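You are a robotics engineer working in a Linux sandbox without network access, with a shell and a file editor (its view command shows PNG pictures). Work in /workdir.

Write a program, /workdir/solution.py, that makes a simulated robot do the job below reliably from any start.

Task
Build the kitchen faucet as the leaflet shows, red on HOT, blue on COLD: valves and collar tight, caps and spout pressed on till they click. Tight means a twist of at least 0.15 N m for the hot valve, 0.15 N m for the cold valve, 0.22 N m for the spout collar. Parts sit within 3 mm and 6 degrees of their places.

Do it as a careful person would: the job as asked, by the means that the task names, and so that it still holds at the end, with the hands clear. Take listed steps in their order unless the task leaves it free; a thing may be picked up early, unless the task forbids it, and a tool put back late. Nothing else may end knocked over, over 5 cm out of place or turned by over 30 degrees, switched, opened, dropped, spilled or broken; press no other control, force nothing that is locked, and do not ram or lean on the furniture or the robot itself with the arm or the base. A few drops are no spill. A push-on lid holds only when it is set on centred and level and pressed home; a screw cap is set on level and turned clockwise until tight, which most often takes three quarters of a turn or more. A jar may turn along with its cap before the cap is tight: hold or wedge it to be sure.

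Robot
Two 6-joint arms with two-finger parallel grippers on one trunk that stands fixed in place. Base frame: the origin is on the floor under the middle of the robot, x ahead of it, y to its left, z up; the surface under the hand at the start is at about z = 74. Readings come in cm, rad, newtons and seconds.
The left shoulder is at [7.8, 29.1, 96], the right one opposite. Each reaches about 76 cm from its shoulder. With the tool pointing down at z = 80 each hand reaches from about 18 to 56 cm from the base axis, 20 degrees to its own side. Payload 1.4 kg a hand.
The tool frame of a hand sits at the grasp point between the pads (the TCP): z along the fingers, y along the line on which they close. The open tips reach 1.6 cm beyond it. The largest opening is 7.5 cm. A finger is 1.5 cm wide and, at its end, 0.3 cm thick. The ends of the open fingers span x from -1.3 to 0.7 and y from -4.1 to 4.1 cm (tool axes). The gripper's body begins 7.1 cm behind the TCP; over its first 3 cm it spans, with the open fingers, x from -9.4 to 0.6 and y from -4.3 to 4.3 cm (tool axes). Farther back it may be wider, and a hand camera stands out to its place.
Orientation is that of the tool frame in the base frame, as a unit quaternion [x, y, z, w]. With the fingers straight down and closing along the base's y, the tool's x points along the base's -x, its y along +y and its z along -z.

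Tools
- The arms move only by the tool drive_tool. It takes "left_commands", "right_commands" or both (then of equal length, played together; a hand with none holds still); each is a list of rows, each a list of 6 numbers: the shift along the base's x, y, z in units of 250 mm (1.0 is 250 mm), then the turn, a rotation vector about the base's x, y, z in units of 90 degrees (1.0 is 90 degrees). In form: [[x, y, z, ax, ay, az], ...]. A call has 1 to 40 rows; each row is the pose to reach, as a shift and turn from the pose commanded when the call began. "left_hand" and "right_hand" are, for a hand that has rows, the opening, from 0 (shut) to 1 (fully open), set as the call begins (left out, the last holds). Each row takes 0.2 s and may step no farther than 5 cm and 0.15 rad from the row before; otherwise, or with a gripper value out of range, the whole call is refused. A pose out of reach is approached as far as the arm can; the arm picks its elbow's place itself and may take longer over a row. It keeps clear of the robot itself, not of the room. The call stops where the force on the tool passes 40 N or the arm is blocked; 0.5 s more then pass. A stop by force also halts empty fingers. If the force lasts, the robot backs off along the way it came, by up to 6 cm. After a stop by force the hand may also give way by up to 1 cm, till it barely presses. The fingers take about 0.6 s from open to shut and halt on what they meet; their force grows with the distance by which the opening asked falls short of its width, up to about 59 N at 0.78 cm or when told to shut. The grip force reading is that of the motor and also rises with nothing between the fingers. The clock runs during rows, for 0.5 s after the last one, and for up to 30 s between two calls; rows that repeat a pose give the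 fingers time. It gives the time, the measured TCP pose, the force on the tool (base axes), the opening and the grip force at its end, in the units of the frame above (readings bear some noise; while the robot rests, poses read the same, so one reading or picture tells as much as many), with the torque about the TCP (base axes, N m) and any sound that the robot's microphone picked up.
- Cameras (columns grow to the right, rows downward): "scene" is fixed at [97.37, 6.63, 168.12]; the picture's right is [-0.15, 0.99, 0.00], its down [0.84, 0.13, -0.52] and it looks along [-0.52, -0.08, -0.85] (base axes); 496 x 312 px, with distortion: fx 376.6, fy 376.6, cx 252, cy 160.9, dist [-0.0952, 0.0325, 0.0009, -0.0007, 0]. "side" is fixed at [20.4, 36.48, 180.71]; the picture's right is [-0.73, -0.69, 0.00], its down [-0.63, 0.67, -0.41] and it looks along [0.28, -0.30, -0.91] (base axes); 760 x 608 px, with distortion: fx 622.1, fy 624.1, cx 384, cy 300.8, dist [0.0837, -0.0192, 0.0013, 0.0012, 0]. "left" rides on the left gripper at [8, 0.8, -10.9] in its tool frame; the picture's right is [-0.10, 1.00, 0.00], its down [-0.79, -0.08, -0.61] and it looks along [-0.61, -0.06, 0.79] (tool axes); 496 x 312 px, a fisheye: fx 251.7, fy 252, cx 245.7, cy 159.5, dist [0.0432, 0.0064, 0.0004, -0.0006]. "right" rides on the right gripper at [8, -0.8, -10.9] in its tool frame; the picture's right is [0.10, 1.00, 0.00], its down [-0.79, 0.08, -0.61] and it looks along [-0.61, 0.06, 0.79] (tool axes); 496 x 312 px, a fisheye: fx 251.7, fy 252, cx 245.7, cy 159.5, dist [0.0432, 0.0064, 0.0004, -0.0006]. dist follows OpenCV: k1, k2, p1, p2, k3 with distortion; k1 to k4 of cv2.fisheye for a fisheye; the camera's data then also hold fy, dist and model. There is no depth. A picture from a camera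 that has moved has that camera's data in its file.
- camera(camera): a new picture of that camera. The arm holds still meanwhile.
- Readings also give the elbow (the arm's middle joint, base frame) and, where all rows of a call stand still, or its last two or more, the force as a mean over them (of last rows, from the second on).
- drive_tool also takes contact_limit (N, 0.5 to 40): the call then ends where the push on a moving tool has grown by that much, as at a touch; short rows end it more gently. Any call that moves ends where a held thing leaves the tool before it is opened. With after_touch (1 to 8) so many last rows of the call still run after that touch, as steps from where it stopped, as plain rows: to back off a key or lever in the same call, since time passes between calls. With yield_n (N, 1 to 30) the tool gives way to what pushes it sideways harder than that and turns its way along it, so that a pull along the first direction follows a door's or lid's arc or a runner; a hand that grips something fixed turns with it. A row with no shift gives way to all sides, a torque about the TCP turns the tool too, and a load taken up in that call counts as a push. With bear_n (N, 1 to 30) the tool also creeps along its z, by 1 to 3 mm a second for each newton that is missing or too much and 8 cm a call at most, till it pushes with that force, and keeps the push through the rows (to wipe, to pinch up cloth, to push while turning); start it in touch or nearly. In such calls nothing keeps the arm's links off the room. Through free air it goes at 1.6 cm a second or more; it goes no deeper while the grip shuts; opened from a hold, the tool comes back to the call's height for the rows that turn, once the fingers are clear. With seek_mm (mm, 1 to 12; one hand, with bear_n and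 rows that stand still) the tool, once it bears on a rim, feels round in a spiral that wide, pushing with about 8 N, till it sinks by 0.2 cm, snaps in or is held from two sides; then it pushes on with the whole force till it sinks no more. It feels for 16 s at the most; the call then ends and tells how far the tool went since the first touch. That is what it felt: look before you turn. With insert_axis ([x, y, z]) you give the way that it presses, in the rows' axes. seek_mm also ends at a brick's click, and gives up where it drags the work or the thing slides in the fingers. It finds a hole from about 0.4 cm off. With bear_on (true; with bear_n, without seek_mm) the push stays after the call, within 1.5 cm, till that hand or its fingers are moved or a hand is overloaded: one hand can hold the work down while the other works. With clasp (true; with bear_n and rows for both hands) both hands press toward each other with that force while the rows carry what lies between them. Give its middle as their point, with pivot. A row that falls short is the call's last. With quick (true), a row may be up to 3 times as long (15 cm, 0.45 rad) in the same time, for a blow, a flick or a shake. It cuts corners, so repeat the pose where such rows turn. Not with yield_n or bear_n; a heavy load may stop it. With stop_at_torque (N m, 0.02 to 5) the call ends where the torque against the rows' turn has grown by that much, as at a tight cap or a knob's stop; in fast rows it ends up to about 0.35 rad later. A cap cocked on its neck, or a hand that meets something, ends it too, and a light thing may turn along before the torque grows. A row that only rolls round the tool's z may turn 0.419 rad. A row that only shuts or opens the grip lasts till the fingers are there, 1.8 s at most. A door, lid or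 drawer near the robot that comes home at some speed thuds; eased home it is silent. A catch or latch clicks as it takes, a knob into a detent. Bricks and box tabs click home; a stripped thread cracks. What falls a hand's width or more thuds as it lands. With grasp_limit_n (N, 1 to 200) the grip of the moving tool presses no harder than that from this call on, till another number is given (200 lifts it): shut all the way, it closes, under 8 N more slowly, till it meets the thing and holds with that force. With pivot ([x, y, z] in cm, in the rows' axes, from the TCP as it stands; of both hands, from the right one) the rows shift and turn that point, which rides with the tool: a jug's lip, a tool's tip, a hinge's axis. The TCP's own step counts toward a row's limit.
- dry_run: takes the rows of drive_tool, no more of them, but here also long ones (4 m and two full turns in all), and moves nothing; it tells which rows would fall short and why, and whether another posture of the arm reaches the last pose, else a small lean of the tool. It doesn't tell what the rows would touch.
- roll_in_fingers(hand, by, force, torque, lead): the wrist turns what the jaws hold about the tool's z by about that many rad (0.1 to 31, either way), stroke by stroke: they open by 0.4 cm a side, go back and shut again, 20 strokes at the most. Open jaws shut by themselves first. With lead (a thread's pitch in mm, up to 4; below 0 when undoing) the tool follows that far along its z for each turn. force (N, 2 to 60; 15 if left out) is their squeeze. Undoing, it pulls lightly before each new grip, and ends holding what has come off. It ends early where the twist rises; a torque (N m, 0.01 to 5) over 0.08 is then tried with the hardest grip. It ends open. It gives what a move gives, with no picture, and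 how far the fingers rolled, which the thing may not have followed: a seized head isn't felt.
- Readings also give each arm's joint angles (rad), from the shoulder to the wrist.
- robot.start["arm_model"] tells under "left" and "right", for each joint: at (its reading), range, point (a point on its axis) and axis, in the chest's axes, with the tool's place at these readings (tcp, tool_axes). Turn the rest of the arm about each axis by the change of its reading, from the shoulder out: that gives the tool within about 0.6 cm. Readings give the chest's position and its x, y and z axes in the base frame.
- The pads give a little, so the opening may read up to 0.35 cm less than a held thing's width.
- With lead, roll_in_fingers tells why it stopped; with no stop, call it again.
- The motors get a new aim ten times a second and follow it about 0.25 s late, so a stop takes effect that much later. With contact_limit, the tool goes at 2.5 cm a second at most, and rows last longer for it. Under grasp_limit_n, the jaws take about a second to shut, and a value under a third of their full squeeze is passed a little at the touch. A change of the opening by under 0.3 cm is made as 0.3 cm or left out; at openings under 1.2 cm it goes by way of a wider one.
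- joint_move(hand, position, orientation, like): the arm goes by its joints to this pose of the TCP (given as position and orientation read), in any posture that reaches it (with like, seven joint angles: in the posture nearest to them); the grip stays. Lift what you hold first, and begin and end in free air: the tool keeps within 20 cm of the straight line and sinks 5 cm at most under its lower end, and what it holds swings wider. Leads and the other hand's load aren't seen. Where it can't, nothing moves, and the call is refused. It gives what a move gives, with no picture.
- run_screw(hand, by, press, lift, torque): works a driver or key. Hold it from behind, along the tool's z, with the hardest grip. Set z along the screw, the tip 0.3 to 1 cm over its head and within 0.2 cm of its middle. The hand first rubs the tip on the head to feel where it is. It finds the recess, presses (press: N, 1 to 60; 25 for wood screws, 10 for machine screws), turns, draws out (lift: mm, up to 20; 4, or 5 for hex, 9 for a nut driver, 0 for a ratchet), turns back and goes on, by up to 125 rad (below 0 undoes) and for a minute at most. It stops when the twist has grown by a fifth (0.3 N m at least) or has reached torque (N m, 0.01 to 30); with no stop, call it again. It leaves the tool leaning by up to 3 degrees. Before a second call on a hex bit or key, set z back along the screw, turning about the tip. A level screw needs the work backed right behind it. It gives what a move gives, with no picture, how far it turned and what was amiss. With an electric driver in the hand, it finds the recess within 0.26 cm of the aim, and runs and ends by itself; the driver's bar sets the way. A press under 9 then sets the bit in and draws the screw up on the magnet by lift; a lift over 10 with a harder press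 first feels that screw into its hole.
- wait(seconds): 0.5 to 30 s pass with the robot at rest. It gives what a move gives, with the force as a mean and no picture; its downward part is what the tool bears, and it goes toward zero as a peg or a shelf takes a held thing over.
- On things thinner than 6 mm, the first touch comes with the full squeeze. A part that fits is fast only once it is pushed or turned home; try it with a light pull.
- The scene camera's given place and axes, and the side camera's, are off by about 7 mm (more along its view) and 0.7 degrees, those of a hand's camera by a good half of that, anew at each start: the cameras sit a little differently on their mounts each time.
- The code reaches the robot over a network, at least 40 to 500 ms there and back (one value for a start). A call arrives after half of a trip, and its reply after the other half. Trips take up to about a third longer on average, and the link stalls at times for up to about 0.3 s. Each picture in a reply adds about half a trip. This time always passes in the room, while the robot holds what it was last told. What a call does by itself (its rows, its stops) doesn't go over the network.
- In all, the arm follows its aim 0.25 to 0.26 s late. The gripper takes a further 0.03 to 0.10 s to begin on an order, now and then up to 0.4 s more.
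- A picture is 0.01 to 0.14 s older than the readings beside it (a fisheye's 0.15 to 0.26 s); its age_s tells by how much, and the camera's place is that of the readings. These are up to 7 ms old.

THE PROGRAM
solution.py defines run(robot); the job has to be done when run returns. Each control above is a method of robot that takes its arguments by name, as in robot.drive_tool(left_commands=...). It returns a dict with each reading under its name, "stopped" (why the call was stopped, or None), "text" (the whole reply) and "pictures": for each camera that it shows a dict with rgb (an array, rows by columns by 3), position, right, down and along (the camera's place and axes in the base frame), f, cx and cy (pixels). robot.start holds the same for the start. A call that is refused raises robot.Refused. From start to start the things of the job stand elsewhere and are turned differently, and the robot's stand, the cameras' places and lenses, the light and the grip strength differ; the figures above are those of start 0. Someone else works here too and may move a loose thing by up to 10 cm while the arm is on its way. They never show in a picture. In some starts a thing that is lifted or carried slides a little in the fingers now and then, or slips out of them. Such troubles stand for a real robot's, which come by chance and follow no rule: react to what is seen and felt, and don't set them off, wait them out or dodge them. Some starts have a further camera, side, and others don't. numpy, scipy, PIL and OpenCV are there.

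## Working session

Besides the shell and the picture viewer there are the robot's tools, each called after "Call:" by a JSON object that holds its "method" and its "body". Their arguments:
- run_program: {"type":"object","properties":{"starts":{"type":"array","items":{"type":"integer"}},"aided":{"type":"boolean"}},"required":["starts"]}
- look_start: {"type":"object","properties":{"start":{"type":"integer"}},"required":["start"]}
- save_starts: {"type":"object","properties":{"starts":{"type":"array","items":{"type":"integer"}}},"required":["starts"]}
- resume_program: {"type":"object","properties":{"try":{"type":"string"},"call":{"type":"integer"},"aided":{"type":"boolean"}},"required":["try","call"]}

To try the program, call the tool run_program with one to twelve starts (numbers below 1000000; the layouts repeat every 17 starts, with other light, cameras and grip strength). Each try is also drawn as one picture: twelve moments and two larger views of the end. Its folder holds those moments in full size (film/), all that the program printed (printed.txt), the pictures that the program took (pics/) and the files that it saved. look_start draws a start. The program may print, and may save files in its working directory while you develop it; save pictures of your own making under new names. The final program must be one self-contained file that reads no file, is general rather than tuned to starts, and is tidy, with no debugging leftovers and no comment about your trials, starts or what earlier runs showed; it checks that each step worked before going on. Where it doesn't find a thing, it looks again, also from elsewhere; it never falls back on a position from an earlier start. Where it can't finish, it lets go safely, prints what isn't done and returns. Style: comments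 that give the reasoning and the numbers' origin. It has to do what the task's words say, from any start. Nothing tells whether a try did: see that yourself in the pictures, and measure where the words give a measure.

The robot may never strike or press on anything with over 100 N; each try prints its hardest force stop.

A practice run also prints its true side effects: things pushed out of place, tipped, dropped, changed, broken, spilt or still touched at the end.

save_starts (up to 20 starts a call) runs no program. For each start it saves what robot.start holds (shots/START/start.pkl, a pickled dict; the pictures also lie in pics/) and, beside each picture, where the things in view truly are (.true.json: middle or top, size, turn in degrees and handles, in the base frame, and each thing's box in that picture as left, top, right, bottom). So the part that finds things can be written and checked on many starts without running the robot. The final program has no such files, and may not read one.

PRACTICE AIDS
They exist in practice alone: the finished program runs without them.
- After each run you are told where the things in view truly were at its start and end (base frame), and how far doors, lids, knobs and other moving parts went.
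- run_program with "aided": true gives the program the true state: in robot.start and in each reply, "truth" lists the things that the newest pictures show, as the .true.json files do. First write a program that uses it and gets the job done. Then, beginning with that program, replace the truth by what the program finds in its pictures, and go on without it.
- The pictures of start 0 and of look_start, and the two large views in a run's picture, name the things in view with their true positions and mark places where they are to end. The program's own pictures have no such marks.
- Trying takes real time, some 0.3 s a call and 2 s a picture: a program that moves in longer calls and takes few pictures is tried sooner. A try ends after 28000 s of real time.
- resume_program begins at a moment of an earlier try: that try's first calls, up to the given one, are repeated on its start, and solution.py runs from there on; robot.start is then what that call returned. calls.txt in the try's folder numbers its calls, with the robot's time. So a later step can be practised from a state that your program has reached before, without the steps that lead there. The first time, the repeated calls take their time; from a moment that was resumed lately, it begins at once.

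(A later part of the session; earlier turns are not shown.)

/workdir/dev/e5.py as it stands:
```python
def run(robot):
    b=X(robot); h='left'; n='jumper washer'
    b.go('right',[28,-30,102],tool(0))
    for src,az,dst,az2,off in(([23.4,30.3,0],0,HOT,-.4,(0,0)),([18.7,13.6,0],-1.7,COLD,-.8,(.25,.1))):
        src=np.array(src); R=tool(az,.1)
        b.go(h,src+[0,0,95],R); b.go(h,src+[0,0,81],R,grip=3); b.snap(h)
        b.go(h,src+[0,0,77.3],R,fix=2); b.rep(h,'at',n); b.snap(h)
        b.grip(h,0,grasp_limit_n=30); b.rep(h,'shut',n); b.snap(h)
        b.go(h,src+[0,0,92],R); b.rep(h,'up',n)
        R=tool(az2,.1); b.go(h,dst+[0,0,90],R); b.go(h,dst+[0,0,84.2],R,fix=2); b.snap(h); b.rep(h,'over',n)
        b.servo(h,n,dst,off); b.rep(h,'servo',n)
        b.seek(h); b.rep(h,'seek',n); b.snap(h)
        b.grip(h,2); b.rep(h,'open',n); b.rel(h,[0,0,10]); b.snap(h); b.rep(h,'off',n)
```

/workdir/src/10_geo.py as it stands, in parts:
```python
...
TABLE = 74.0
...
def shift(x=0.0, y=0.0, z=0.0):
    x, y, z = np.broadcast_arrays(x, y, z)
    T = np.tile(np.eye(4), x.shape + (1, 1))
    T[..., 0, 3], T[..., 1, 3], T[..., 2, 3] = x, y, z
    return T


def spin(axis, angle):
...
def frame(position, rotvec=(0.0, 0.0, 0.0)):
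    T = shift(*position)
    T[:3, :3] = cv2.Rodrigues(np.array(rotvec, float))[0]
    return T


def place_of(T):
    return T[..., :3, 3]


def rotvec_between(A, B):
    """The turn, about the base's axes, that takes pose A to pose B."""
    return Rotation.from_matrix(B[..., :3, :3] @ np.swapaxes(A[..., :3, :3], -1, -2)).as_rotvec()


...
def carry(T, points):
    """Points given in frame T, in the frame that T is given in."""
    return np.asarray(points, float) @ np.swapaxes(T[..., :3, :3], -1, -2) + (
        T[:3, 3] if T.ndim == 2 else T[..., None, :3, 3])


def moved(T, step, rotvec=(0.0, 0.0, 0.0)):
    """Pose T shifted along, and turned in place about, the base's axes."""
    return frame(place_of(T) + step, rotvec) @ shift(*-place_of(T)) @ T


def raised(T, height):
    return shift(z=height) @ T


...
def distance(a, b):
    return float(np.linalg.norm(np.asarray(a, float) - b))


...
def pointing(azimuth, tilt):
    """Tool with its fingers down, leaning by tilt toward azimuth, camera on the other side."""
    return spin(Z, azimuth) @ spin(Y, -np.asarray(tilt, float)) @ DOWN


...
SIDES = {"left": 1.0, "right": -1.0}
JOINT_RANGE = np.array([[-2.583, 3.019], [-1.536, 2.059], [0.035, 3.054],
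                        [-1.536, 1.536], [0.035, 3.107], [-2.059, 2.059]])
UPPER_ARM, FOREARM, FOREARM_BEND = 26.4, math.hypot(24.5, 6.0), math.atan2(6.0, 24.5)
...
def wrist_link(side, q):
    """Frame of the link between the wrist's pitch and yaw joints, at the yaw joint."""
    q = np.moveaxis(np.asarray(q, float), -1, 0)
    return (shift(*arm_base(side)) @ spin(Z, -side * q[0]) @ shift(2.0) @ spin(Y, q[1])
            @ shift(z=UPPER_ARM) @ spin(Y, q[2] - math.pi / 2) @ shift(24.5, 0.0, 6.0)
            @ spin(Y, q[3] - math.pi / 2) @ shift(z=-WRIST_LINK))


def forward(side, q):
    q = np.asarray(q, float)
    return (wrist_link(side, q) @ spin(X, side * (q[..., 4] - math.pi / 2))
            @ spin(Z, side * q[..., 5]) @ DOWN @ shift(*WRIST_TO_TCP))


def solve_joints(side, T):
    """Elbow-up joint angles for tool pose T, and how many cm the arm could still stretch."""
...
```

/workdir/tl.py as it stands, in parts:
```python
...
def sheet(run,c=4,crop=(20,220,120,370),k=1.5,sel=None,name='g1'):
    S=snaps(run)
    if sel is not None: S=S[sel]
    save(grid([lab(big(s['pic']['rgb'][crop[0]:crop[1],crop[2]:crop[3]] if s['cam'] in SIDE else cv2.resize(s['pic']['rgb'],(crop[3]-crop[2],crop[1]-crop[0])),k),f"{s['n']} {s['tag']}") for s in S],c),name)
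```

```bash
cd /workdir; cat > src/20_arm.py <<'E'


# ------------------------------------------------------------------ moving an arm

FULL_OPENING = 7.5
# Set-up errors of an arm, as one vector: joint zero offsets (degrees), sag of the joints
# under the arm's weight (degrees at full lever), shift (cm) and turn (degrees) of its camera.
OFFSETS, SAG, CAMERA_SHIFT, CAMERA_TURN = slice(0, 6), slice(6, 10), slice(10, 13), slice(13, 16)
ERROR_SPREAD = np.r_[[1.5] * 6, [0.4] * 4, [0.3] * 3, [0.6] * 3]


def joint_errors(q, errors):
    """True minus read joint angles."""
    upper = q[..., 1]
    fore = upper + q[..., 2] - math.pi / 2
    hand = fore + q[..., 3] - math.pi / 2
    # Horizontal levers (cm) of the three links, weighted by the mass that each joint bears.
    r1, r2, r3 = UPPER_ARM * np.sin(upper), 24.5 * np.cos(fore) + 6 * np.sin(fore), -12 * np.sin(hand)
    load = np.stack([(r1 + 0.7 * r2 + 0.3 * r3) / 30, (r2 + 0.5 * r3) / 25, r3 / 12,
                     np.cos(q[..., 4]) * np.cos(hand)], -1)
    degrees = errors[OFFSETS] + np.zeros_like(q)
    degrees[..., 1:5] += errors[SAG] * load
    return np.radians(degrees)


class Rig:
    """Makes the robot's calls and keeps its latest readings."""

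    def __init__(self, robot):
        self.robot, self.readings = robot, robot.start

    def call(self, name, **arguments):
        reply = getattr(self.robot, name)(**arguments)
        if "clock" in reply:
            self.readings = reply
        return reply


class Arm:
    """One arm. Its methods take and give true poses; the readings' errors are dealt with here."""

    def __init__(self, rig, name):
        self.rig, self.name, self.side = rig, name, SIDES[name]
        self.errors = np.zeros(len(ERROR_SPREAD))
        self.aim = self.read_pose()          # the pose last commanded, as the robot reckons it
        self.opening = self.width

    def reading(self, what):
        return self.rig.readings[f"{self.name}_{what}"]

    def read_pose(self):
        return frame(self.reading("position"), Rotation.from_quat(self.reading("orientation")).as_rotvec())

    def to_true(self, T):
        q = solve_joints(self.side, T)[0]
        return forward(self.side, q + joint_errors(q, self.errors))

    def to_read(self, T):
        q = solve_joints(self.side, T)[0]
        return forward(self.side, q - joint_errors(q, self.errors))

    @property
    def pose(self):
        return self.to_true(self.read_pose())

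    @property
    def width(self):
        return self.reading("gripper_width")

    def room(self, T):
        """joint_room for true poses; the limits apply to the read angles."""
        q, stretch = solve_joints(self.side, T)
        q = q - joint_errors(q, self.errors)
        inside = np.minimum(q - JOINT_RANGE[:, 0], JOINT_RANGE[:, 1] - q).min(-1)
        return np.minimum(inside, stretch / 10)

    def rows(self, poses):
        steps = (place_of(poses) - place_of(self.aim)) / 25
        return np.c_[steps, rotvec_between(self.aim, poses) / (math.pi / 2)].tolist()

    def send(self, poses, opening=None, **how):
        """One drive_tool call through these read poses. Tells whether it got to the last."""
        how[f"{self.name}_commands"] = self.rows(poses)
        if opening is not None:
            self.opening = min(opening, FULL_OPENING)
            how[f"{self.name}_hand"] = self.opening / FULL_OPENING
        reply = self.rig.call("drive_tool", **how)
        arrived = not reply["stopped"] and "out of reach" not in reply["text"]
        # After a stop or a call that feels its way, the robot goes on from where it is.
        self.aim = poses[-1] if arrived and "bear_n" not in how else self.read_pose()
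        return arrived

    def drive(self, goals, step=3.0, turn=0.12, rest=0, **how):
        """Go through the true poses in straight lines, by step cm and turn rad a row at most."""
        poses, last = [], self.aim
        for goal in self.to_read(np.reshape(goals, (-1, 4, 4))):
            way, about = place_of(goal) - place_of(last), rotvec_between(last, goal)
            count = max(1, math.ceil(max(np.linalg.norm(way) / step, np.linalg.norm(about) / turn)))
            poses += [moved(last, way * k / count, about * k / count) for k in range(1, count + 1)]
            last = goal
        poses = np.array(poses + [last] * rest)
        while len(poses):
            # A row's turn is counted from the call's start, so keep that under half a turn.
            too_far = np.linalg.norm(rotvec_between(self.aim, poses[:40]), axis=1) > 2.8
            count = int(np.argmax(too_far)) if too_far.any() else 40
            if not self.send(poses[:count], **how):
                return False
            poses = poses[count:]
        return True

    def hold_still(self, rows, **how):
        return self.send(np.tile(self.aim, (rows, 1, 1)), **how)

    def nudge(self, step, rotvec=(0.0, 0.0, 0.0), **how):
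        """Move from the commanded pose, so that the joints' lag is kept as it is."""
        return self.drive(moved(self.to_true(self.aim), step, rotvec), **how)

    def settle(self, goal, within=0.07):
        """The soft joints stop a millimetre or more off their aim: take that out."""
        for _ in range(4):
            step, about = place_of(goal) - place_of(self.pose), rotvec_between(self.pose, goal)
            if np.linalg.norm(step) < within and np.linalg.norm(about) < 0.012:
                break
            self.nudge(0.8 * step, 0.8 * about)
E
cat > src/30_plan.py <<'E'


# ------------------------------------------------------------------ keeping clear

class Solid:
    """A box, or a cylinder round its z, given by the pose of its middle and its half sizes."""

    def __init__(self, pose, half, is_round=False):
        self.pose, self.half, self.is_round = pose, np.array(half, float), is_round

    def gap(self, points):
        local = np.abs((points - place_of(self.pose)) @ self.pose[:3, :3])
        if self.is_round:
            local[..., 0], local[..., 1] = np.hypot(local[..., 0], local[..., 1]), 0.0
        beyond = local - self.half
        return np.linalg.norm(np.maximum(beyond, 0), axis=-1) + np.minimum(beyond.max(-1), 0)


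def block(pose, half_x, half_y, low, high):
    return Solid(pose @ shift(z=(low + high) / 2), (half_x, half_y, (high - low) / 2))


def drum(pose, radius, low, high):
    return Solid(pose @ shift(z=(low + high) / 2), (radius, radius, (high - low) / 2), True)


# The shelf that the arms stand on, and their shoulders, as the fixed cameras show them.
PLATFORM = block(shift(3.5), 11.8, 44.0, 80.2, 86.1)
SHOULDERS = [drum(shift(6.0, 30.0 * side), 6.0, 86.0, 104.0) for side in SIDES.values()]

# A finger is a triangular plate. Rows: tool z, x of its far edge, its thickness (cm).
FINGER = np.array([[1.6, -0.55, 0.3], [0.8, -1.3, 0.5], [0.0, -2.1, 0.7], [-1.0, -3.2, 0.95],
                   [-2.0, -4.3, 1.2], [-3.0, -5.6, 1.5], [-4.0, -7.0, 1.8], [-5.0, -10.0, 2.1],
                   [-6.3, -10.0, 2.4]])
FINGER_NEAR_EDGE = 0.65


def hand_shape(side, opening):
    """The gripper as points with radii, in its tool frame."""
    balls = []
    for z, far, thick in FINGER:
        across = np.linspace(far, FINGER_NEAR_EDGE, 2 + int(-far / 1.6))
        for sign in (-1, 1):
            balls += [(x, sign * (opening / 2 + thick), z, 0) for x in across]
            balls += [(x, sign * opening / 2, z, 0) for x in across[[0, -1]]]
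    balls += [(x, y, -8.3, 1.3) for x in np.linspace(-8.4, -0.6, 5) for y in (-3.1, -1, 1, 3.1)]
    balls += [(-4.4, 0, z, 3.0) for z in (-11, -14, -17, -20)]
    balls += [(x, 0.4 * side, -12, 0.6) for x in (0, 2, 4, 6)] + [(8.7, 0.8 * side, -11.8, 1.7)]
    balls = np.array(balls, float)
    return balls[:, :3], balls[:, 3]


WRIST_BALLS = np.array([[3.0, 0, 0, 3.4], [6.0, 0, 0, 3.4], [4.0, 0, 4.0, 3.4], [0, 0, 7.4, 4.5]])


def gaps(arm, poses, opening, solids, load=None):
    """Least distance of hand, wrist and load (tool-frame balls) to each solid, for each pose.

    Two more columns give it for the platform and, the fingertips left out, for the table."""
    points, radii = hand_shape(arm.side, opening)
    if load is not None:
        points, radii = np.r_[points, load[:, :3]], np.r_[radii, load[:, 3]]
    tips = np.r_[points[:, 2] > -0.5, [False] * len(WRIST_BALLS)]
    wrist = wrist_link(arm.side, solve_joints(arm.side, poses)[0])
    cloud = np.concatenate([carry(poses, points), carry(wrist, WRIST_BALLS[:, :3])], 1)
    radii = np.r_[radii, WRIST_BALLS[:, 3]]
    middles = carry(poses, [[-2.0, 0.0, -9.0]])[:, 0]
    result = np.full((len(poses), len(solids) + 2), 9.0)
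    for k, solid in enumerate(solids + [PLATFORM]):
        near = solid.gap(middles) < 24
        if near.any():
            result[near, k] = (solid.gap(cloud[near]) - radii).min(1)
    result[:, -1] = (cloud[..., 2] - radii - TABLE)[:, ~tips].min(1)
    return result


def strain(arm, poses, opening, solids, load=None):
    """What speaks against each pose: 0 if roomy, some units if tight, infinite if out of reach."""
    poses = np.asarray(poses)
    flat = poses.reshape(-1, 4, 4)
    room = arm.room(flat)
    cost = np.full(len(flat), np.inf)
    able = room > 0.04
    if able.any():
        gap = gaps(arm, flat[able], opening, solids + SHOULDERS, load)
        gap[:, -2] -= 1.5       # the robot itself refuses to come within 2 to 3 cm of its platform
        cost[able] = ((np.maximum(1.2 - gap, 0) ** 2).sum(1) + 20 * np.maximum(0.3 - gap, 0).sum(1)
                      + 10 * np.maximum(0.3 - room[able], 0) ** 2)
    return cost.reshape(poses.shape[:-2])


def route(arm, start, goal, solids, load=None):
    """Poses from start to goal: up, across by the joints and down, as low as is clear."""
    def joints_at(T, height):
        q = solve_joints(arm.side, raised(T, max(0.0, height - T[2, 3])))[0]
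        return np.clip(q, JOINT_RANGE[:, 0] + 0.06, JOINT_RANGE[:, 1] - 0.06)

    ends = solve_joints(arm.side, np.array([start, goal]))[0]
    best = None
    for height in (0, 86, 90, 94, 98, 103, 108, 114):
        corners = [ends[0], joints_at(start, height), joints_at(goal, height), ends[1]]
        legs = [np.linspace(a, b, 2 + int(np.abs(b - a).max() / 0.06))[1:] for a, b in zip(corners, corners[1:])]
        poses = forward(arm.side, np.concatenate(legs))
        gap = gaps(arm, poses, arm.opening, solids + SHOULDERS, load)
        gap[:, -2] -= 1.5
        gap = np.minimum(gap.min(1), poses[:, 2, 3] - TABLE - 3)
        # The ends may be tight; the need for room grows with the distance from them.
        from_ends = np.minimum(*[np.linalg.norm(place_of(poses) - place_of(T), axis=1)
                                 + 10 * np.linalg.norm(rotvec_between(T, poses), axis=1) for T in (start, goal)])
        lack = np.maximum(np.minimum(0.5 + 0.3 * from_ends, 2.5) - gap, 0).max()
        if best is None or lack < best[0] - 0.1:
            best = lack, poses
        if lack < 0.1:
            break
    return thinned(start, best[1])


def thinned(start, poses):
    """Leave out poses while the steps stay under 3 cm and 0.12 rad, the rows' usual size."""
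    kept, last = [], start
    for pose, following in zip(poses, poses[1:]):
        if distance(place_of(last), place_of(following)) > 3 or np.linalg.norm(rotvec_between(last, following)) > 0.12:
            kept.append(pose)
            last = pose
    return np.array(kept + [poses[-1]])
E
cat > dev/x.py <<'E'

import pickle
np.set_printoptions(precision=2,suppress=True,linewidth=160)
FAU=shift(38.44,5.01,0); HOT=FAU@shift(0,10.15); COLD=FAU@shift(0,-10.15)
class XRig(Rig):
    n=0
    def call(s,name,**k):
        r=Rig.call(s,name,**k); s.n+=1
        if r.get('truth'): s.truth=r['truth']
        return r
def lying(c,yaw,L):
    T=shift(*c)@spin(Z,math.radians(yaw))@spin(Y,math.pi/2)@spin(Z,math.pi); return T@shift(z=-L/2)
def tpose(t):
    c=t['centre']; L=t['size'][2]
    if t['tilt']>60: return lying(c,t['yaw'],L)
    return shift(c[0],c[1],t['foot_top_z'][0])@spin(Z,math.radians(t['yaw']))
class XB:
    def __init__(s,robot):
        s.rig=XRig(robot); s.rig.truth=robot.start.get('truth'); s.L=Arm(s.rig,'left'); s.R=Arm(s.rig,'right')
        s.L.errors[:6]=[-1.29,-0.01,0.33,0.31,-2.68,-1.11]; s.R.errors[:6]=[0.51,-0.03,0.53,-0.39,1.51,1.03]
        if not s.rig.truth: s.rig.call('camera',camera='side')
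    def find(s,name,near=None):
        L=[t for t in s.rig.truth if t['name']==name]
        if not L: return None
        return L[0] if near is None else min(L,key=lambda t:distance(t['centre'][:2],near[:2]))
    def solids(s,skip=None):
        o=[block(FAU,5,15,74,77.1),block(FAU,3,13,74,78.6),drum(HOT,1.6,74,80.3),drum(COLD,1.6,74,80.3),drum(FAU,.9,74,80.7),block(shift(40,63,0),60,10,0,200)]
        for t in s.rig.truth:
            if skip is not None and t['name']==skip['name'] and distance(t['centre'],skip['centre'])<1: continue
            n=t['name']; z=t['size']; T=tpose(t)
            if 'leaflet' in n: o.append(block(shift(*t['centre'])@spin(Z,math.radians(t['yaw']))@spin(X,-math.atan2(19.3,26.5)),21,.5,-16.5,16.5))
            elif 'board' in n or 'swan' in n: o.append(block(T,z[0]/2,z[1]/2,0,z[2] if 'swan' in n else 1.0))
            else: o.append(drum(T,z[1]/2,0,z[2]))
        return o
    def go(s,a,T,skip=None,load=None,**k):
        ok=a.drive(route(a,a.pose,T,s.solids(skip),load),step=3.5,turn=.14,**k)
        if not ok: print('GO FAIL',a.rig.readings['stopped'],[l for l in a.rig.readings['text'].split('\n') if 'reach' in l])
    def rep(s,a,tag,name=None):
        r=s.rig.readings; p=place_of(a.pose); t=s.find(name,p) if name else None; h=a.name
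        extra=[l for l in r['text'].split('\n') if not l.startswith(('clock','left_','right_','chest','left joints','right joints','stops so'))]
        print(f'[{s.rig.n}] {tag}:',p,'F',r[h+'_force'],'T',r[h+'_ft_torque'],'w',r[h+'_gripper_width'],r[h+'_grasp_force'],'|',t and (t['centre'],t['yaw'],t['tilt']),*extra)
    def snap(s,cam,tag=''):
        r=s.rig.call('camera',camera=cam)
        rec=dict(cam=cam,tag=tag,n=s.rig.n,pic=r['pictures'][cam],r={k:v for k,v in s.rig.readings.items() if k not in('pictures','text')},truth=r.get('truth'))
        pickle.dump(rec,open(f'snap{s.rig.n:04d}_{cam}.pkl','wb'))
    def plan(s,a,t,goal,h,pad,w,tilts,azs=None,pref=0,gaz=None):
        P=tpose(t); azs=np.radians(np.arange(0,360,10) if azs is None else azs); tl=np.radians(tilts)
        G=shift(z=h)@pointing(azs[None,:],tl[:,None]+0*azs[None,:])@shift(-pad[0],0,-pad[1]); S=s.solids(t)
        c1=sum(strain(a,raised(P@G,z),w,S) for z in(0,3,6))
        if t['tilt']>60: c1=c1+20*(P@G)[...,2,1]**2
        c2=sum(strain(a,raised(goal@G,z),w,S) for z in(0,4,8))
        c=c1.min(1)+c2.min(1)+.5*(tl-math.radians(pref))**2; k=np.argmin(c); i=np.argmin(c1[k]+.01*solve_joints(a.side,P@G[k])[0][:,5]**2); j=np.argmin(c2[k]+.01*solve_joints(a.side,goal@G[k])[0][:,5]**2)
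        print('plan',t['name'],'tilt',tilts[k],'az',round(math.degrees(azs[i])),round(math.degrees(azs[j])),'cost',round(c1[k,i],2),round(c2[k,j],2))
        return P@G[k,i],goal@G[k,j]
    def pick(s,a,t,T,w,force=30):
        s.go(a,raised(T,6),opening=w); s.snap(a.name,'pre'); t2=s.find(t['name'],t['centre'])
        if distance(t2['centre'],t['centre'])>.5: print('MOVED',t2); return False
        a.drive(raised(T,1)); a.settle(raised(T,1)); a.nudge([0,0,-1]); s.rep(a,'at',t['name'])
        a.hold_still(6,opening=0,grasp_limit_n=force); s.rep(a,'shut',t['name']); s.snap(a.name,'shut')
        a.nudge([0,0,6]); s.rep(a,'up',t['name']); return True
    def servo(s,a,name,goal,off=(0,0)):
        for i in range(4):
            t=s.find(name,place_of(a.pose)); e=goal[:2,3]+off-t['centre'][:2]
            if np.linalg.norm(e)<.08 or np.linalg.norm(e)>1.5: break
            a.nudge(np.r_[e*.8,0])
    def seek(s,a,mm=4,n=8): a.hold_still(3,bear_n=n,seek_mm=mm,insert_axis=[0,0,-1])
    def park(s,a): s.go(a,shift(27,32*a.side,101)@pointing(0,.15))
E
cat > dev/f1.py <<'E'
def run(robot):
    b=XB(robot); a=b.L; n='jumper washer'; b.park(b.R)
    for src,goal,off in(([23.4,30.3],HOT,(0,0)),([18.7,13.6],COLD,(.25,.1))):
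        for tr in range(2):
            t=b.find(n,src); T,T2=b.plan(a,t,goal@shift(z=80.3),2.0,(0,1.0),2.6,np.arange(-30,41,5))
            if b.pick(a,t,T,2.6): break
        b.go(a,raised(T2,4),skip=b.find(n,place_of(a.pose))); a.drive(raised(T2,.5)); a.settle(raised(T2,.5)); b.rep(a,'over',n); b.snap('left','over')
        b.servo(a,n,goal,off); b.rep(a,'servo',n)
        if off[0]==0:
            for i in range(5):
                ok=a.nudge([0,0,-.6],step=.1,contact_limit=4); b.rep(a,'down',n)
                if not ok: break
        else: b.seek(a); b.rep(a,'seek',n)
        b.snap('left','in')
        a.hold_still(3,opening=1.6); b.rep(a,'open',n); a.nudge([0,0,5]); b.snap('left','off'); b.rep(a,'off',n)
E
cat > mk.sh <<'E'
#!/bin/bash
# mk.sh exp : experiment build
cd /workdir; cat src/10_geo.py src/20_arm.py src/30_plan.py dev/x.py dev/$1.py > solution.py
E
chmod +x mk.sh; ./mk.sh f1
python - <<'E'
import pickle,time
from tl import tr
g={}; exec(open('/workdir/solution.py').read(),g)
class R: start=pickle.load(open('/workdir/shots/8/start.pkl','rb'))
R.start['truth']=tr(8)
b=g['XB'](R); import numpy as np
for src in([23.4,30.3],[18.7,13.6]):
    t0=time.time(); T,T2=b.plan(b.L,b.find('jumper washer',src),g['HOT']@g['shift'](z=80.3),2.0,(0,1.0),2.6,np.arange(-30,41,5)); print(time.time()-t0)
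    t0=time.time(); print(len(g['route'](b.L,b.L.pose,g['raised'](T,6),b.solids())),time.time()-t0)
E
```

```text
plan jumper washer tilt 0 az 90 340 cost 0.0 0.0
0.369243860244751
17 0.005255222320556641
plan jumper washer tilt -15 az 100 50 cost 0.13 0.0
0.33071017265319824
10 0.004191875457763672
```

Call:
{"method": "run_program", "body": {"starts": [8], "aided": true}}

```text
start 8: the program crashed; ended at 26 s after 21 calls; force stops 0; side effects: mixer jumper is still touched; picture: runs/010_start8/film.png
truly, at the start (base frame, cm): jumper washer middle [18.7, 13.6, 75.4], turned -109.0 degrees; valve shroud middle [24.8, 47.0, 76.6], turned 26.0 degrees; cross handle middle [25.3, -31.0, 74.8], turned -173.0 degrees; jumper washer middle [23.4, 30.3, 75.4], turned -149.0 degrees; valve shroud middle [25.1, 18.7, 76.6], turned 65.0 degrees; cross handle middle [21.3, -9.8, 74.8], turned -75.0 degrees; spout seal middle [25.7, -7.0, 74.2], turned -61.0 degrees; hot valve middle [49.5, 36.1, 75.3], turned -97.0 degrees; hot index cap middle [24.4, 1.5, 74.8], turned 110.0 degrees; cold valve middle [42.0, 44.6, 75.3], turned 12.0 degrees; cold index cap middle [21.1, 39.2, 74.8], turned -131.0 degrees; spout collar middle [30.3, 8.2, 75.7], turned -168.0 degrees; swan neck spout middle [47.4, -27.2, 83.5], turned -91.0 degrees; valve board middle [41.5, 34.0, 75.2], turned -90.0 degrees; spout board middle [46.6, -24.2, 75.6], turned -91.0 degrees; faucet leaflet middle [65.2, 18.0, 87.3], turned -93.0 degrees
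truly, at the end (base frame, cm): jumper washer middle [18.7, 13.6, 75.4], turned -109.0 degrees; valve shroud middle [24.8, 47.0, 76.6], turned 26.0 degrees; cross handle middle [25.3, -31.0, 74.8], turned -173.0 degrees; jumper washer middle [38.3, 15.2, 82.1], turned -109.0 degrees; valve shroud middle [25.1, 18.7, 76.6], turned 65.0 degrees; cross handle middle [21.3, -9.8, 74.8], turned -75.0 degrees; spout seal middle [25.7, -7.0, 74.2], turned -61.0 degrees; hot valve middle [49.5, 36.1, 75.3], turned -97.0 degrees; hot index cap middle [24.4, 1.5, 74.8], turned 110.0 degrees; cold valve middle [42.0, 44.6, 75.3], turned 12.0 degrees; cold index cap middle [21.1, 39.2, 74.8], turned -131.0 degrees; spout collar middle [30.3, 8.2, 75.7], turned -168.0 degrees; swan neck spout middle [47.4, -27.2, 83.5], turned -91.0 degrees; valve board middle [41.5, 34.0, 75.2], turned -90.0 degrees; faucet leaflet middle [65.2, 18.0, 87.3], turned -93.0 degrees; spout board middle [46.6, -24.2, 75.6], turned -91.0 degrees
plan jumper washer tilt 0 az 90 340 cost 0.0 0.0
[9] at: [23.36 30.28 77.12] F [-0.9, -0.1, 1.1] T [-0.01, 0.04, 0.01] w 2.63 0.0 | ([23.4, 30.3, 75.4], -149.0, 0)
[10] shut: [23.39 30.23 77.08] F [0.3, -0.4, -0.1] T [0.02, 0.0, 0.02] w 0.47 29.9 | ([23.7, 30.5, 75.4], -148.0, 0)
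[12] up: [23.48 30.26 83.05] F [0.6, 0.3, -0.7] T [-0.02, -0.02, -0.01] w 0.47 30.4 | ([23.7, 30.5, 81.3], -148.0, 0)
[17] over: [38.45 15.21 83.78] F [0.0, -0.3, -0.6] T [-0.01, -0.03, -0.02] w 0.47 30.4 | ([38.4, 15.4, 82.1], -109.0, 0)
[21] servo: [38.39 14.89 83.85] F [1.4, -1.1, -0.4] T [0.0, 0.03, -0.02] w 0.47 30.1 | ([38.4, 15.2, 82.1], -109.0, 0)
Traceback (most recent call last):
  File "solution.py", line 471, in run
    ok=a.nudge([0,0,-.6],step=.1,contact_limit=4); b.rep(a,'down',n)
TypeError: Arm.nudge() got multiple values for argument 'step'
```

```bash
cd /workdir; python - <<'E'
s=open('src/20_arm.py').read()
s=s.replace("def nudge(self, step, rotvec=(0.0, 0.0, 0.0), **how):","def nudge(self, way, about=(0.0, 0.0, 0.0), **how):").replace("self.to_true(self.aim), step, rotvec)","self.to_true(self.aim), way, about)")
s=s.replace("""            step, about = place_of(goal) - place_of(self.pose), rotvec_between(self.pose, goal)
            if np.linalg.norm(step) < within""","""            way, about = place_of(goal) - place_of(self.pose), rotvec_between(self.pose, goal)
            if np.linalg.norm(way) < within""").replace("0.8 * step, 0.8","0.8 * way, 0.8")
open('src/20_arm.py','w').write(s)
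E
cat >> dev/f1.py <<'E'
    n='hot valve'
    for tr in range(2):
        t=b.find(n); T,T2=b.plan(a,t,HOT@shift(z=80.3),5.3,(-.3,.6),2.6,np.arange(-80,81,5))
        if b.pick(a,t,T,2.6,60): break
    a.nudge([0,0,8]); b.go(a,raised(T2,5),skip=b.find(n)); a.drive(raised(T2,2)); a.settle(raised(T2,2)); b.rep(a,'over',n); b.snap('left','over')
    b.servo(a,n,HOT); b.rep(a,'servo',n); b.snap('left','servo'); b.snap('side')
E
./mk.sh f1
```

```text
(no output)
```

Call:
{"method": "run_program", "body": {"starts": [8], "aided": true}}

```text
start 8: the program ran to its end; ended at 105 s after 73 calls; force stops 0; side effects: mixer valve hot is still touched; picture: runs/011_start8/film.png
truly, at the start (base frame, cm): jumper washer middle [18.7, 13.6, 75.4], turned -109.0 degrees; valve shroud middle [24.8, 47.0, 76.6], turned 26.0 degrees; cross handle middle [25.3, -31.0, 74.8], turned -173.0 degrees; jumper washer middle [23.4, 30.3, 75.4], turned -149.0 degrees; valve shroud middle [25.1, 18.7, 76.6], turned 65.0 degrees; cross handle middle [21.3, -9.8, 74.8], turned -75.0 degrees; spout seal middle [25.7, -7.0, 74.2], turned -61.0 degrees; hot valve middle [49.5, 36.1, 75.3], turned -97.0 degrees; hot index cap middle [24.4, 1.5, 74.8], turned 110.0 degrees; cold valve middle [42.0, 44.6, 75.3], turned 12.0 degrees; cold index cap middle [21.1, 39.2, 74.8], turned -131.0 degrees; spout collar middle [30.3, 8.2, 75.7], turned -168.0 degrees; swan neck spout middle [47.4, -27.2, 83.5], turned -91.0 degrees; valve board middle [41.5, 34.0, 75.2], turned -90.0 degrees; spout board middle [46.6, -24.2, 75.6], turned -91.0 degrees; faucet leaflet middle [65.2, 18.0, 87.3], turned -93.0 degrees
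truly, at the end (base frame, cm): jumper washer middle [20.4, 8.0, 74.6], turned 80.0 degrees; valve shroud middle [24.8, 47.0, 76.6], turned 26.0 degrees; cross handle middle [25.3, -31.0, 74.8], turned -173.0 degrees; jumper washer middle [38.5, 15.2, 80.2], turned -110.0 degrees; valve shroud middle [25.1, 18.7, 76.6], turned 65.0 degrees; cross handle middle [21.3, -9.8, 74.8], turned -75.0 degrees; spout seal middle [25.7, -7.0, 74.2], turned -61.0 degrees; hot valve middle [38.6, 15.2, 85.6], turned 80.0 degrees; hot index cap middle [24.4, 1.5, 74.8], turned 110.0 degrees; cold valve middle [42.0, 44.6, 75.3], turned 12.0 degrees; cold index cap middle [21.1, 39.2, 74.8], turned -131.0 degrees; spout collar middle [30.5, 7.9, 75.7], turned -59.0 degrees; swan neck spout middle [47.4, -27.2, 83.5], turned -91.0 degrees; valve board middle [41.5, 34.0, 75.2], turned -90.0 degrees; faucet leaflet middle [65.2, 18.0, 87.3], turned -93.0 degrees; spout board middle [46.6, -24.2, 75.6], turned -91.0 degrees
[-0.9, 0.3, -0.2] T [0.0, 0.01, -0.02] w 0.47 29.9 | ([38.5, 15.2, 82.0], -108.0, 0)
[21] down: [38.31 14.89 83.35] F [0.9, -0.6, 1.2] T [0.03, 0.01, -0.04] w 0.47 30.7 | ([38.4, 15.1, 81.7], -108.0, 0)
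[22] down: [38.29 14.85 83.26] F [-1.7, 0.4, -0.1] T [0.0, 0.0, 0.0] w 0.47 30.2 | ([38.4, 15.1, 81.6], -108.0, 0) stopped in row 3 (left hand): the force on the tool changed by as much as was asked; the commanded pose now lies on the row's line, as far along as the tool got
[24] open: [38.31 14.86 83.24] F [0.5, 0.2, -0.2] T [-0.02, 0.02, 0.01] w 1.57 0.2 | ([38.6, 15.1, 80.2], -113.0, 0)
[26] off: [38.28 14.88 88.11] F [0.0, 0.2, -0.9] T [-0.01, -0.01, 0.01] w 1.57 0.1 | ([38.6, 15.1, 80.2], -113.0, 0)
plan jumper washer tilt -15 az 100 60 cost 0.13 0.0
[34] at: [18.98 13.54 77.1 ] F [-0.5, 0.0, 0.4] T [-0.03, -0.01, 0.01] w 2.57 0.1 | ([18.7, 13.6, 75.4], -109.0, 0)
[35] shut: [18.97 13.58 77.06] F [-0.2, 0.3, 1.7] T [-0.01, -0.02, 0.0] w 0.49 30.5 | ([18.8, 14.0, 75.4], -109.0, 0)
[37] up: [18.96 13.48 83.03] F [0.5, -0.4, -1.1] T [-0.01, 0.02, 0.03] w 0.49 29.8 | ([18.8, 13.9, 81.3], -109.0, 0)
GO FAIL stopped in row 8 (left hand): the held thing left the tool; the commanded pose is now the measured one []
[43] over: [38.55 -4.84 83.8 ] F [2.0, -2.0, -0.5] T [0.02, 0.02, 0.02] w 0.0 0.1 | ([38.6, 15.1, 80.2], -113.0, 0)
[44] servo: [38.55 -4.84 83.8 ] F [2.0, -2.0, -0.5] T [0.02, 0.02, 0.02] w 0.0 0.1 | ([38.6, 15.1, 80.2], -113.0, 0)
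[45] seek: [38.65 -4.66 81.33] F [-2.7, -4.1, 6.2] T [0.0, 0.03, 0.0] w 0.0 0.1 | ([38.6, 15.1, 80.2], -113.0, 0) the left tool went since the first touch: [-0.04, -0.01, 0.0]
[47] open: [38.75 -4.78 81.45] F [-0.5, -4.2, 7.6] T [0.19, 0.19, -0.09] w 1.03 0.2 | ([38.6, 15.1, 80.2], -113.0, 0)
[49] off: [38.66 -2.85 84.74] F [-0.9, 1.3, 0.0] T [-0.01, 0.0, 0.02] w 1.6 0.1 | ([38.6, 15.1, 80.2], -113.0, 0)
plan hot valve tilt -45 az 0 80 cost 0.0 0.0
[56] at: [49.21 33.57 75.76] F [-0.3, 0.5, 0.3] T [0.02, 0.01, 0.01] w 2.59 0.2 | ([49.3, 36.3, 75.3], -103.0, 90)
[57] shut: [49.2  33.56 75.73] F [-0.1, 0.3, 2.6] T [0.05, 0.0, -0.01] w 0.68 58.3 | ([49.8, 36.3, 75.3], -101.0, 90)
[59] up: [48.97 33.44 81.3 ] F [-0.5, 0.5, -2.9] T [-0.01, 0.01, 0.02] w 0.68 58.4 | ([49.5, 36.1, 80.7], 17.0, 90)
[66] over: [38.47 15.35 88.23] F [1.2, 0.7, -2.8] T [0.02, 0.01, -0.01] w 0.68 59.0 | ([38.7, 14.9, 85.5], 80.0, 2)
[71] servo: [38.41 15.81 88.34] F [-0.5, -0.2, -1.1] T [0.03, -0.02, 0.01] w 0.68 58.0 | ([38.6, 15.2, 85.6], 80.0, 2)
```

```bash
cd /workdir; sed -n 30,50p runs/011_start8/calls.txt | cut -c1-220; ls runs/011_start8/film runs/011_start8; python - <<'E'
from tl import *
sheet('011',c=4,crop=(0,250,90,400),k=1.2)
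E
```

```text
30 36.0 s drive_tool
31 36.9 s drive_tool
32 37.7 s drive_tool
33 38.5 s drive_tool
34 39.3 s drive_tool
35 41.9 s drive_tool
36 42.0 s camera
37 43.2 s drive_tool
38 45.4 s drive_tool
39 47.4 s drive_tool
40 48.2 s drive_tool
41 49.0 s drive_tool
42 49.8 s drive_tool
43 50.6 s drive_tool
44 50.7 s camera
45 69.5 s drive_tool
46 69.7 s camera
47 75.7 s drive_tool
48 76.7 s drive_tool
49 76.8 s camera
50 81.8 s drive_tool
runs/011_start8:
calls.txt
film
film.png
pics
printed.txt
snap0003_left.pkl
snap0009_left.pkl
snap0017_left.pkl
snap0023_left.pkl
snap0026_left.pkl
snap0028_left.pkl
snap0036_left.pkl
snap0044_left.pkl
snap0046_left.pkl
snap0049_left.pkl
snap0051_left.pkl
snap0058_left.pkl
snap0067_left.pkl
snap0072_left.pkl
snap0073_side.pkl
solution.py

runs/011_start8/film:
00_0s.png
01_8s.png
02_20s.png
03_25s.png
04_31s.png
05_42s.png
06_47s.png
07_76s.png
08_82s.png
09_88s.png
10_102s.png
11_105s.png
```

View /workdir/v/g1.png

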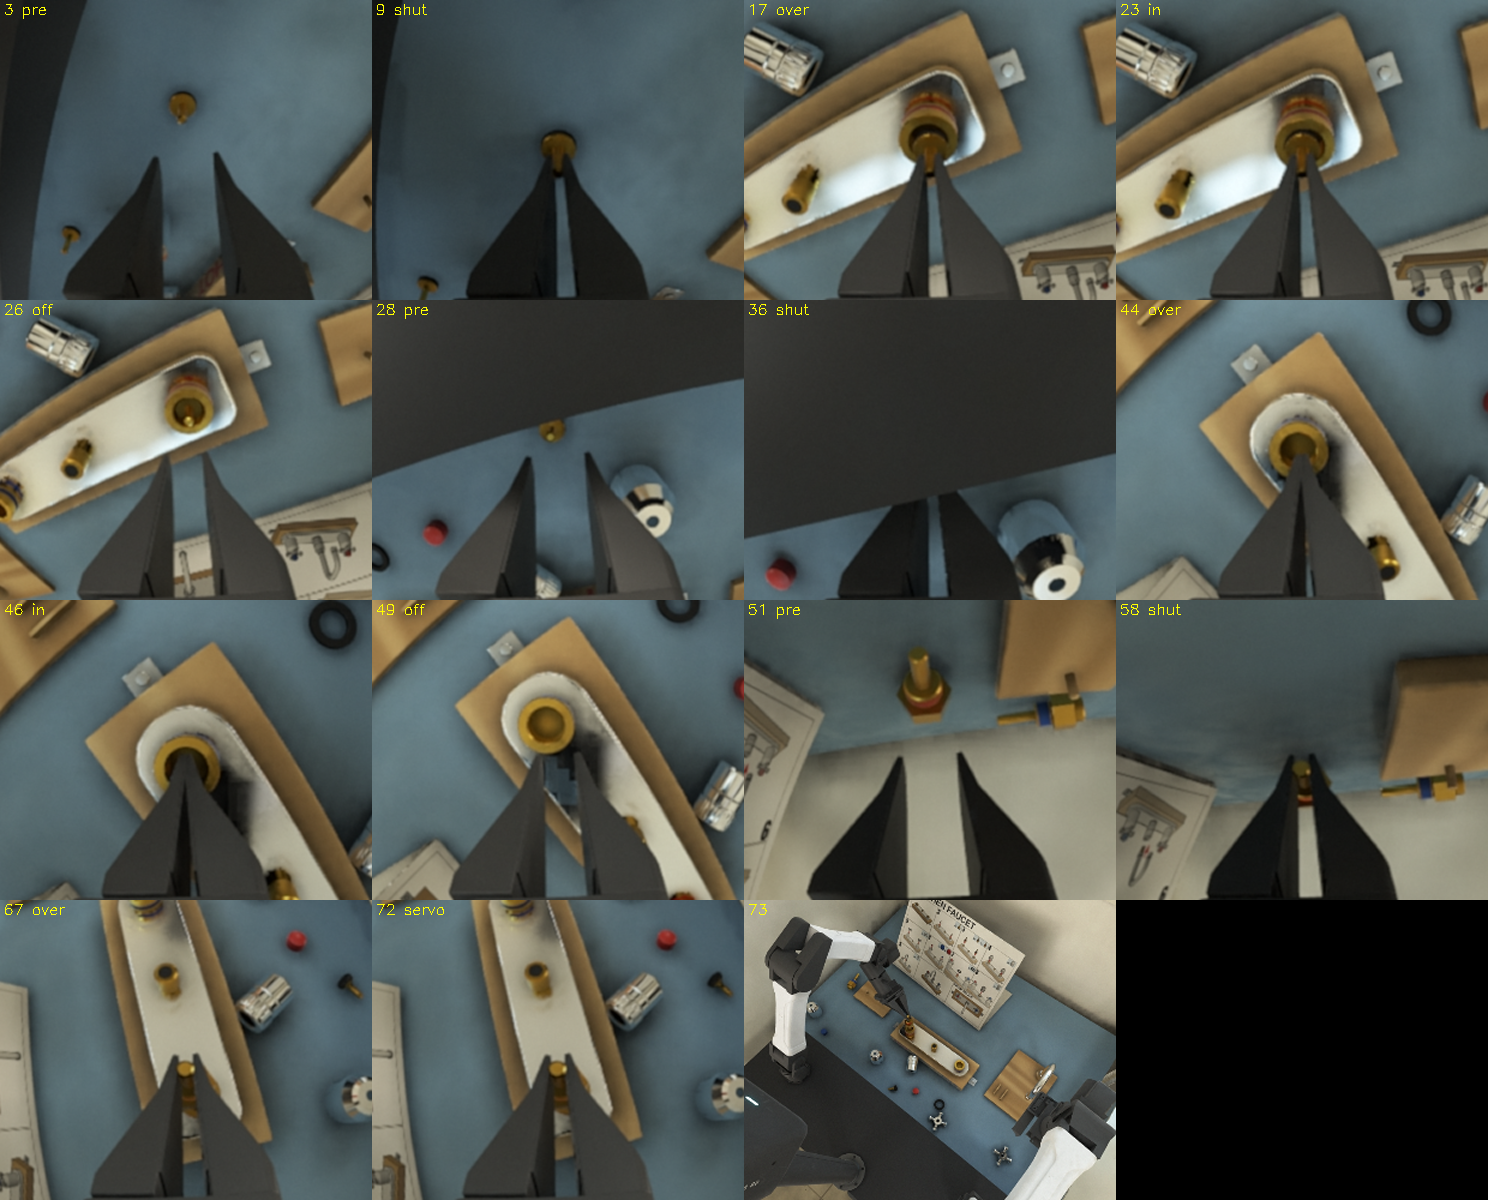

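```bash
cd /workdir; cat >> dev/x.py <<'E'
def twist(b,a,name,c,h,w,tilt,az0,span,n,torque,force=60,pad=(0,1.0),**k):
    T=lambda az,z=h: c@shift(z=z)@pointing(az,tilt)@shift(-pad[0],0,-pad[1])
    for i in range(n):
        a.drive([T(z) for z in np.linspace(az0-span,az0,8)[1:]] if i else T(az0),opening=w); a.settle(T(az0),.1)
        a.hold_still(5,opening=0,grasp_limit_n=force); b.rep(a,'grip',name)
        ok=a.drive([T(z) for z in np.linspace(az0,az0-span,12)[1:]],stop_at_torque=torque,**k); b.rep(a,'turn',name)
        a.hold_still(3,opening=w)
        if not ok: break
E
cat > dev/f2.py <<'E'
def run(robot):
    b=XB(robot); a=b.L; n='hot valve'; a.opening=0
    b.servo(a,n,HOT,(0.05,0)); b.rep(a,'servo',n)
    for i in range(9):
        a.nudge([0,0,-.4],step=.1); b.rep(a,'down',n)
        if a.reading('force')[2]>8: break
    b.snap('left','in'); b.snap('side')
    a.hold_still(3,opening=2.5); b.rep(a,'open',n); a.nudge([0,0,5]); b.snap('left','off'); b.rep(a,'off',n)
    T=HOT@shift(z=90)@pointing(0,.2); b.go(a,T,opening=4.5); b.snap('left','top')
    t=b.find(n); print(t)
    twist(b,a,n,HOT,t['foot_top_z'][0]+1.7,4.2,.2,.2,np.pi/3,14,.25)
    a.nudge([0,0,7]); b.snap('left','done')
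E
./mk.sh f2
```

```text
(no output)
```

Call:
{"method": "resume_program", "body": {"try": "011_start8", "call": 71, "aided": true}}

```text
start 8: the program ran to its end; ended at 300 s after 116 calls; force stops 0; side effects: none; picture: runs/012_start8/film.png
truly, at the start (base frame, cm): jumper washer middle [18.7, 13.6, 75.4], turned -109.0 degrees; valve shroud middle [24.8, 47.0, 76.6], turned 26.0 degrees; cross handle middle [25.3, -31.0, 74.8], turned -173.0 degrees; jumper washer middle [23.4, 30.3, 75.4], turned -149.0 degrees; valve shroud middle [25.1, 18.7, 76.6], turned 65.0 degrees; cross handle middle [21.3, -9.8, 74.8], turned -75.0 degrees; spout seal middle [25.7, -7.0, 74.2], turned -61.0 degrees; hot valve middle [49.5, 36.1, 75.3], turned -97.0 degrees; hot index cap middle [24.4, 1.5, 74.8], turned 110.0 degrees; cold valve middle [42.0, 44.6, 75.3], turned 12.0 degrees; cold index cap middle [21.1, 39.2, 74.8], turned -131.0 degrees; spout collar middle [30.3, 8.2, 75.7], turned -168.0 degrees; swan neck spout middle [47.4, -27.2, 83.5], turned -91.0 degrees; valve board middle [41.5, 34.0, 75.2], turned -90.0 degrees; spout board middle [46.6, -24.2, 75.6], turned -91.0 degrees; faucet leaflet middle [65.2, 18.0, 87.3], turned -93.0 degrees
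truly, at the end (base frame, cm): jumper washer middle [20.4, 8.0, 74.6], turned 80.0 degrees; valve shroud middle [24.8, 47.0, 76.6], turned 26.0 degrees; cross handle middle [25.3, -31.0, 74.8], turned -173.0 degrees; valve shroud middle [25.1, 18.7, 76.6], turned 65.0 degrees; cross handle middle [21.3, -9.8, 74.8], turned -75.0 degrees; spout seal middle [25.7, -7.0, 74.2], turned -61.0 degrees; hot valve middle [38.5, 15.2, 83.0], turned -19.0 degrees; hot index cap middle [24.4, 1.5, 74.8], turned 110.0 degrees; cold valve middle [42.0, 44.6, 75.3], turned 12.0 degrees; cold index cap middle [21.1, 39.2, 74.8], turned -131.0 degrees; spout collar middle [30.5, 7.9, 75.7], turned -59.0 degrees; swan neck spout middle [47.4, -27.2, 83.5], turned -91.0 degrees; valve board middle [41.5, 34.0, 75.2], turned -90.0 degrees; faucet leaflet middle [65.2, 18.0, 87.3], turned -93.0 degrees; spout board middle [46.6, -24.2, 75.6], turned -91.0 degrees
 15.2, 83.3], -79.0, 0)
[49] turn: [38.27 14.95 82.75] F [4.1, -1.1, -5.1] T [0.01, 0.18, 0.07] w 2.56 58.9 | ([38.5, 15.2, 83.3], -139.0, 0)
[54] grip: [38.2  15.07 82.67] F [0.3, -0.7, -0.8] T [-0.05, 0.08, 0.02] w 2.56 59.4 | ([38.5, 15.2, 83.3], -140.0, 0)
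[55] turn: [38.15 15.09 82.72] F [-0.9, 1.6, -4.3] T [-0.19, -0.18, 0.03] w 2.56 58.9 | ([38.5, 15.2, 83.2], 161.0, 0)
[60] grip: [38.32 15.1  82.73] F [1.4, -1.1, 2.1] T [-0.01, 0.14, 0.0] w 2.56 59.4 | ([38.5, 15.2, 83.2], 161.0, 0)
[61] turn: [38.24 15.04 82.79] F [-0.4, -1.2, -5.4] T [0.09, -0.07, 0.04] w 2.56 58.4 | ([38.5, 15.2, 83.2], 101.0, 0)
[67] grip: [38.35 15.09 82.75] F [-0.1, 0.0, 1.5] T [-0.09, 0.01, 0.05] w 2.56 58.6 | ([38.5, 15.2, 83.2], 101.0, 0)
[68] turn: [38.26 14.95 82.82] F [2.6, 0.9, -2.9] T [-0.19, 0.02, 0.05] w 2.56 58.9 | ([38.5, 15.1, 83.2], 42.0, 0)
[74] grip: [38.35 15.06 82.68] F [-1.0, 1.1, 0.7] T [-0.07, -0.03, 0.02] w 2.56 59.2 | ([38.5, 15.2, 83.2], 41.0, 0)
[75] turn: [38.23 14.99 82.79] F [1.2, 0.9, -8.2] T [-0.14, 0.09, 0.02] w 2.56 58.9 | ([38.5, 15.2, 83.2], -18.0, 0)
[80] grip: [38.21 15.08 82.6 ] F [1.2, -0.1, 0.0] T [-0.03, 0.07, -0.01] w 2.56 59.4 | ([38.5, 15.2, 83.2], -19.0, 0)
[81] turn: [38.17 15.09 82.69] F [0.4, 0.3, -8.2] T [0.02, -0.02, 0.04] w 2.56 59.0 | ([38.5, 15.2, 83.1], -79.0, 0)
[87] grip: [38.25 15.06 82.66] F [-0.1, 0.3, -0.1] T [-0.09, 0.1, -0.04] w 2.56 58.4 | ([38.5, 15.2, 83.1], -79.0, 0)
[88] turn: [38.19 15.1  82.71] F [-1.2, -0.1, -5.9] T [0.03, -0.2, 0.03] w 2.56 59.2 | ([38.5, 15.2, 83.1], -139.0, 0)
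[93] grip: [38.22 15.04 82.62] F [-0.9, -0.6, 0.5] T [0.05, 0.01, -0.02] w 2.56 58.7 | ([38.5, 15.2, 83.1], -140.0, 0)
[94] turn: [38.15 15.08 82.68] F [0.2, 0.3, -7.3] T [0.04, -0.15, 0.07] w 2.56 59.4 | ([38.5, 15.2, 83.1], 161.0, 0)
[99] grip: [38.25 15.04 82.71] F [0.0, -0.7, 0.5] T [-0.14, 0.03, -0.04] w 2.56 58.7 | ([38.5, 15.2, 83.1], 160.0, 0)
[100] turn: [38.16 15.05 82.77] F [1.7, 0.6, -5.0] T [-0.13, 0.21, 0.06] w 2.56 59.1 | ([38.5, 15.2, 83.0], 101.0, 0)
[105] grip: [38.23 15.08 82.66] F [-0.7, 0.3, -0.2] T [-0.04, -0.05, 0.01] w 2.56 58.7 | ([38.5, 15.2, 83.0], 101.0, 0)
[106] turn: [38.14 15.09 82.75] F [3.0, -1.0, -3.5] T [0.07, 0.13, -0.01] w 2.56 58.2 | ([38.5, 15.2, 83.0], 41.0, 0)
[112] grip: [38.24 15.06 82.71] F [2.5, -1.0, 0.3] T [0.11, 0.09, -0.01] w 2.56 58.3 | ([38.5, 15.2, 83.0], 40.0, 0)
[113] turn: [38.2  15.06 82.75] F [-1.4, -0.3, -9.0] T [0.0, -0.04, 0.05] w 2.56 58.9 | ([38.5, 15.2, 83.0], -19.0, 0)
```

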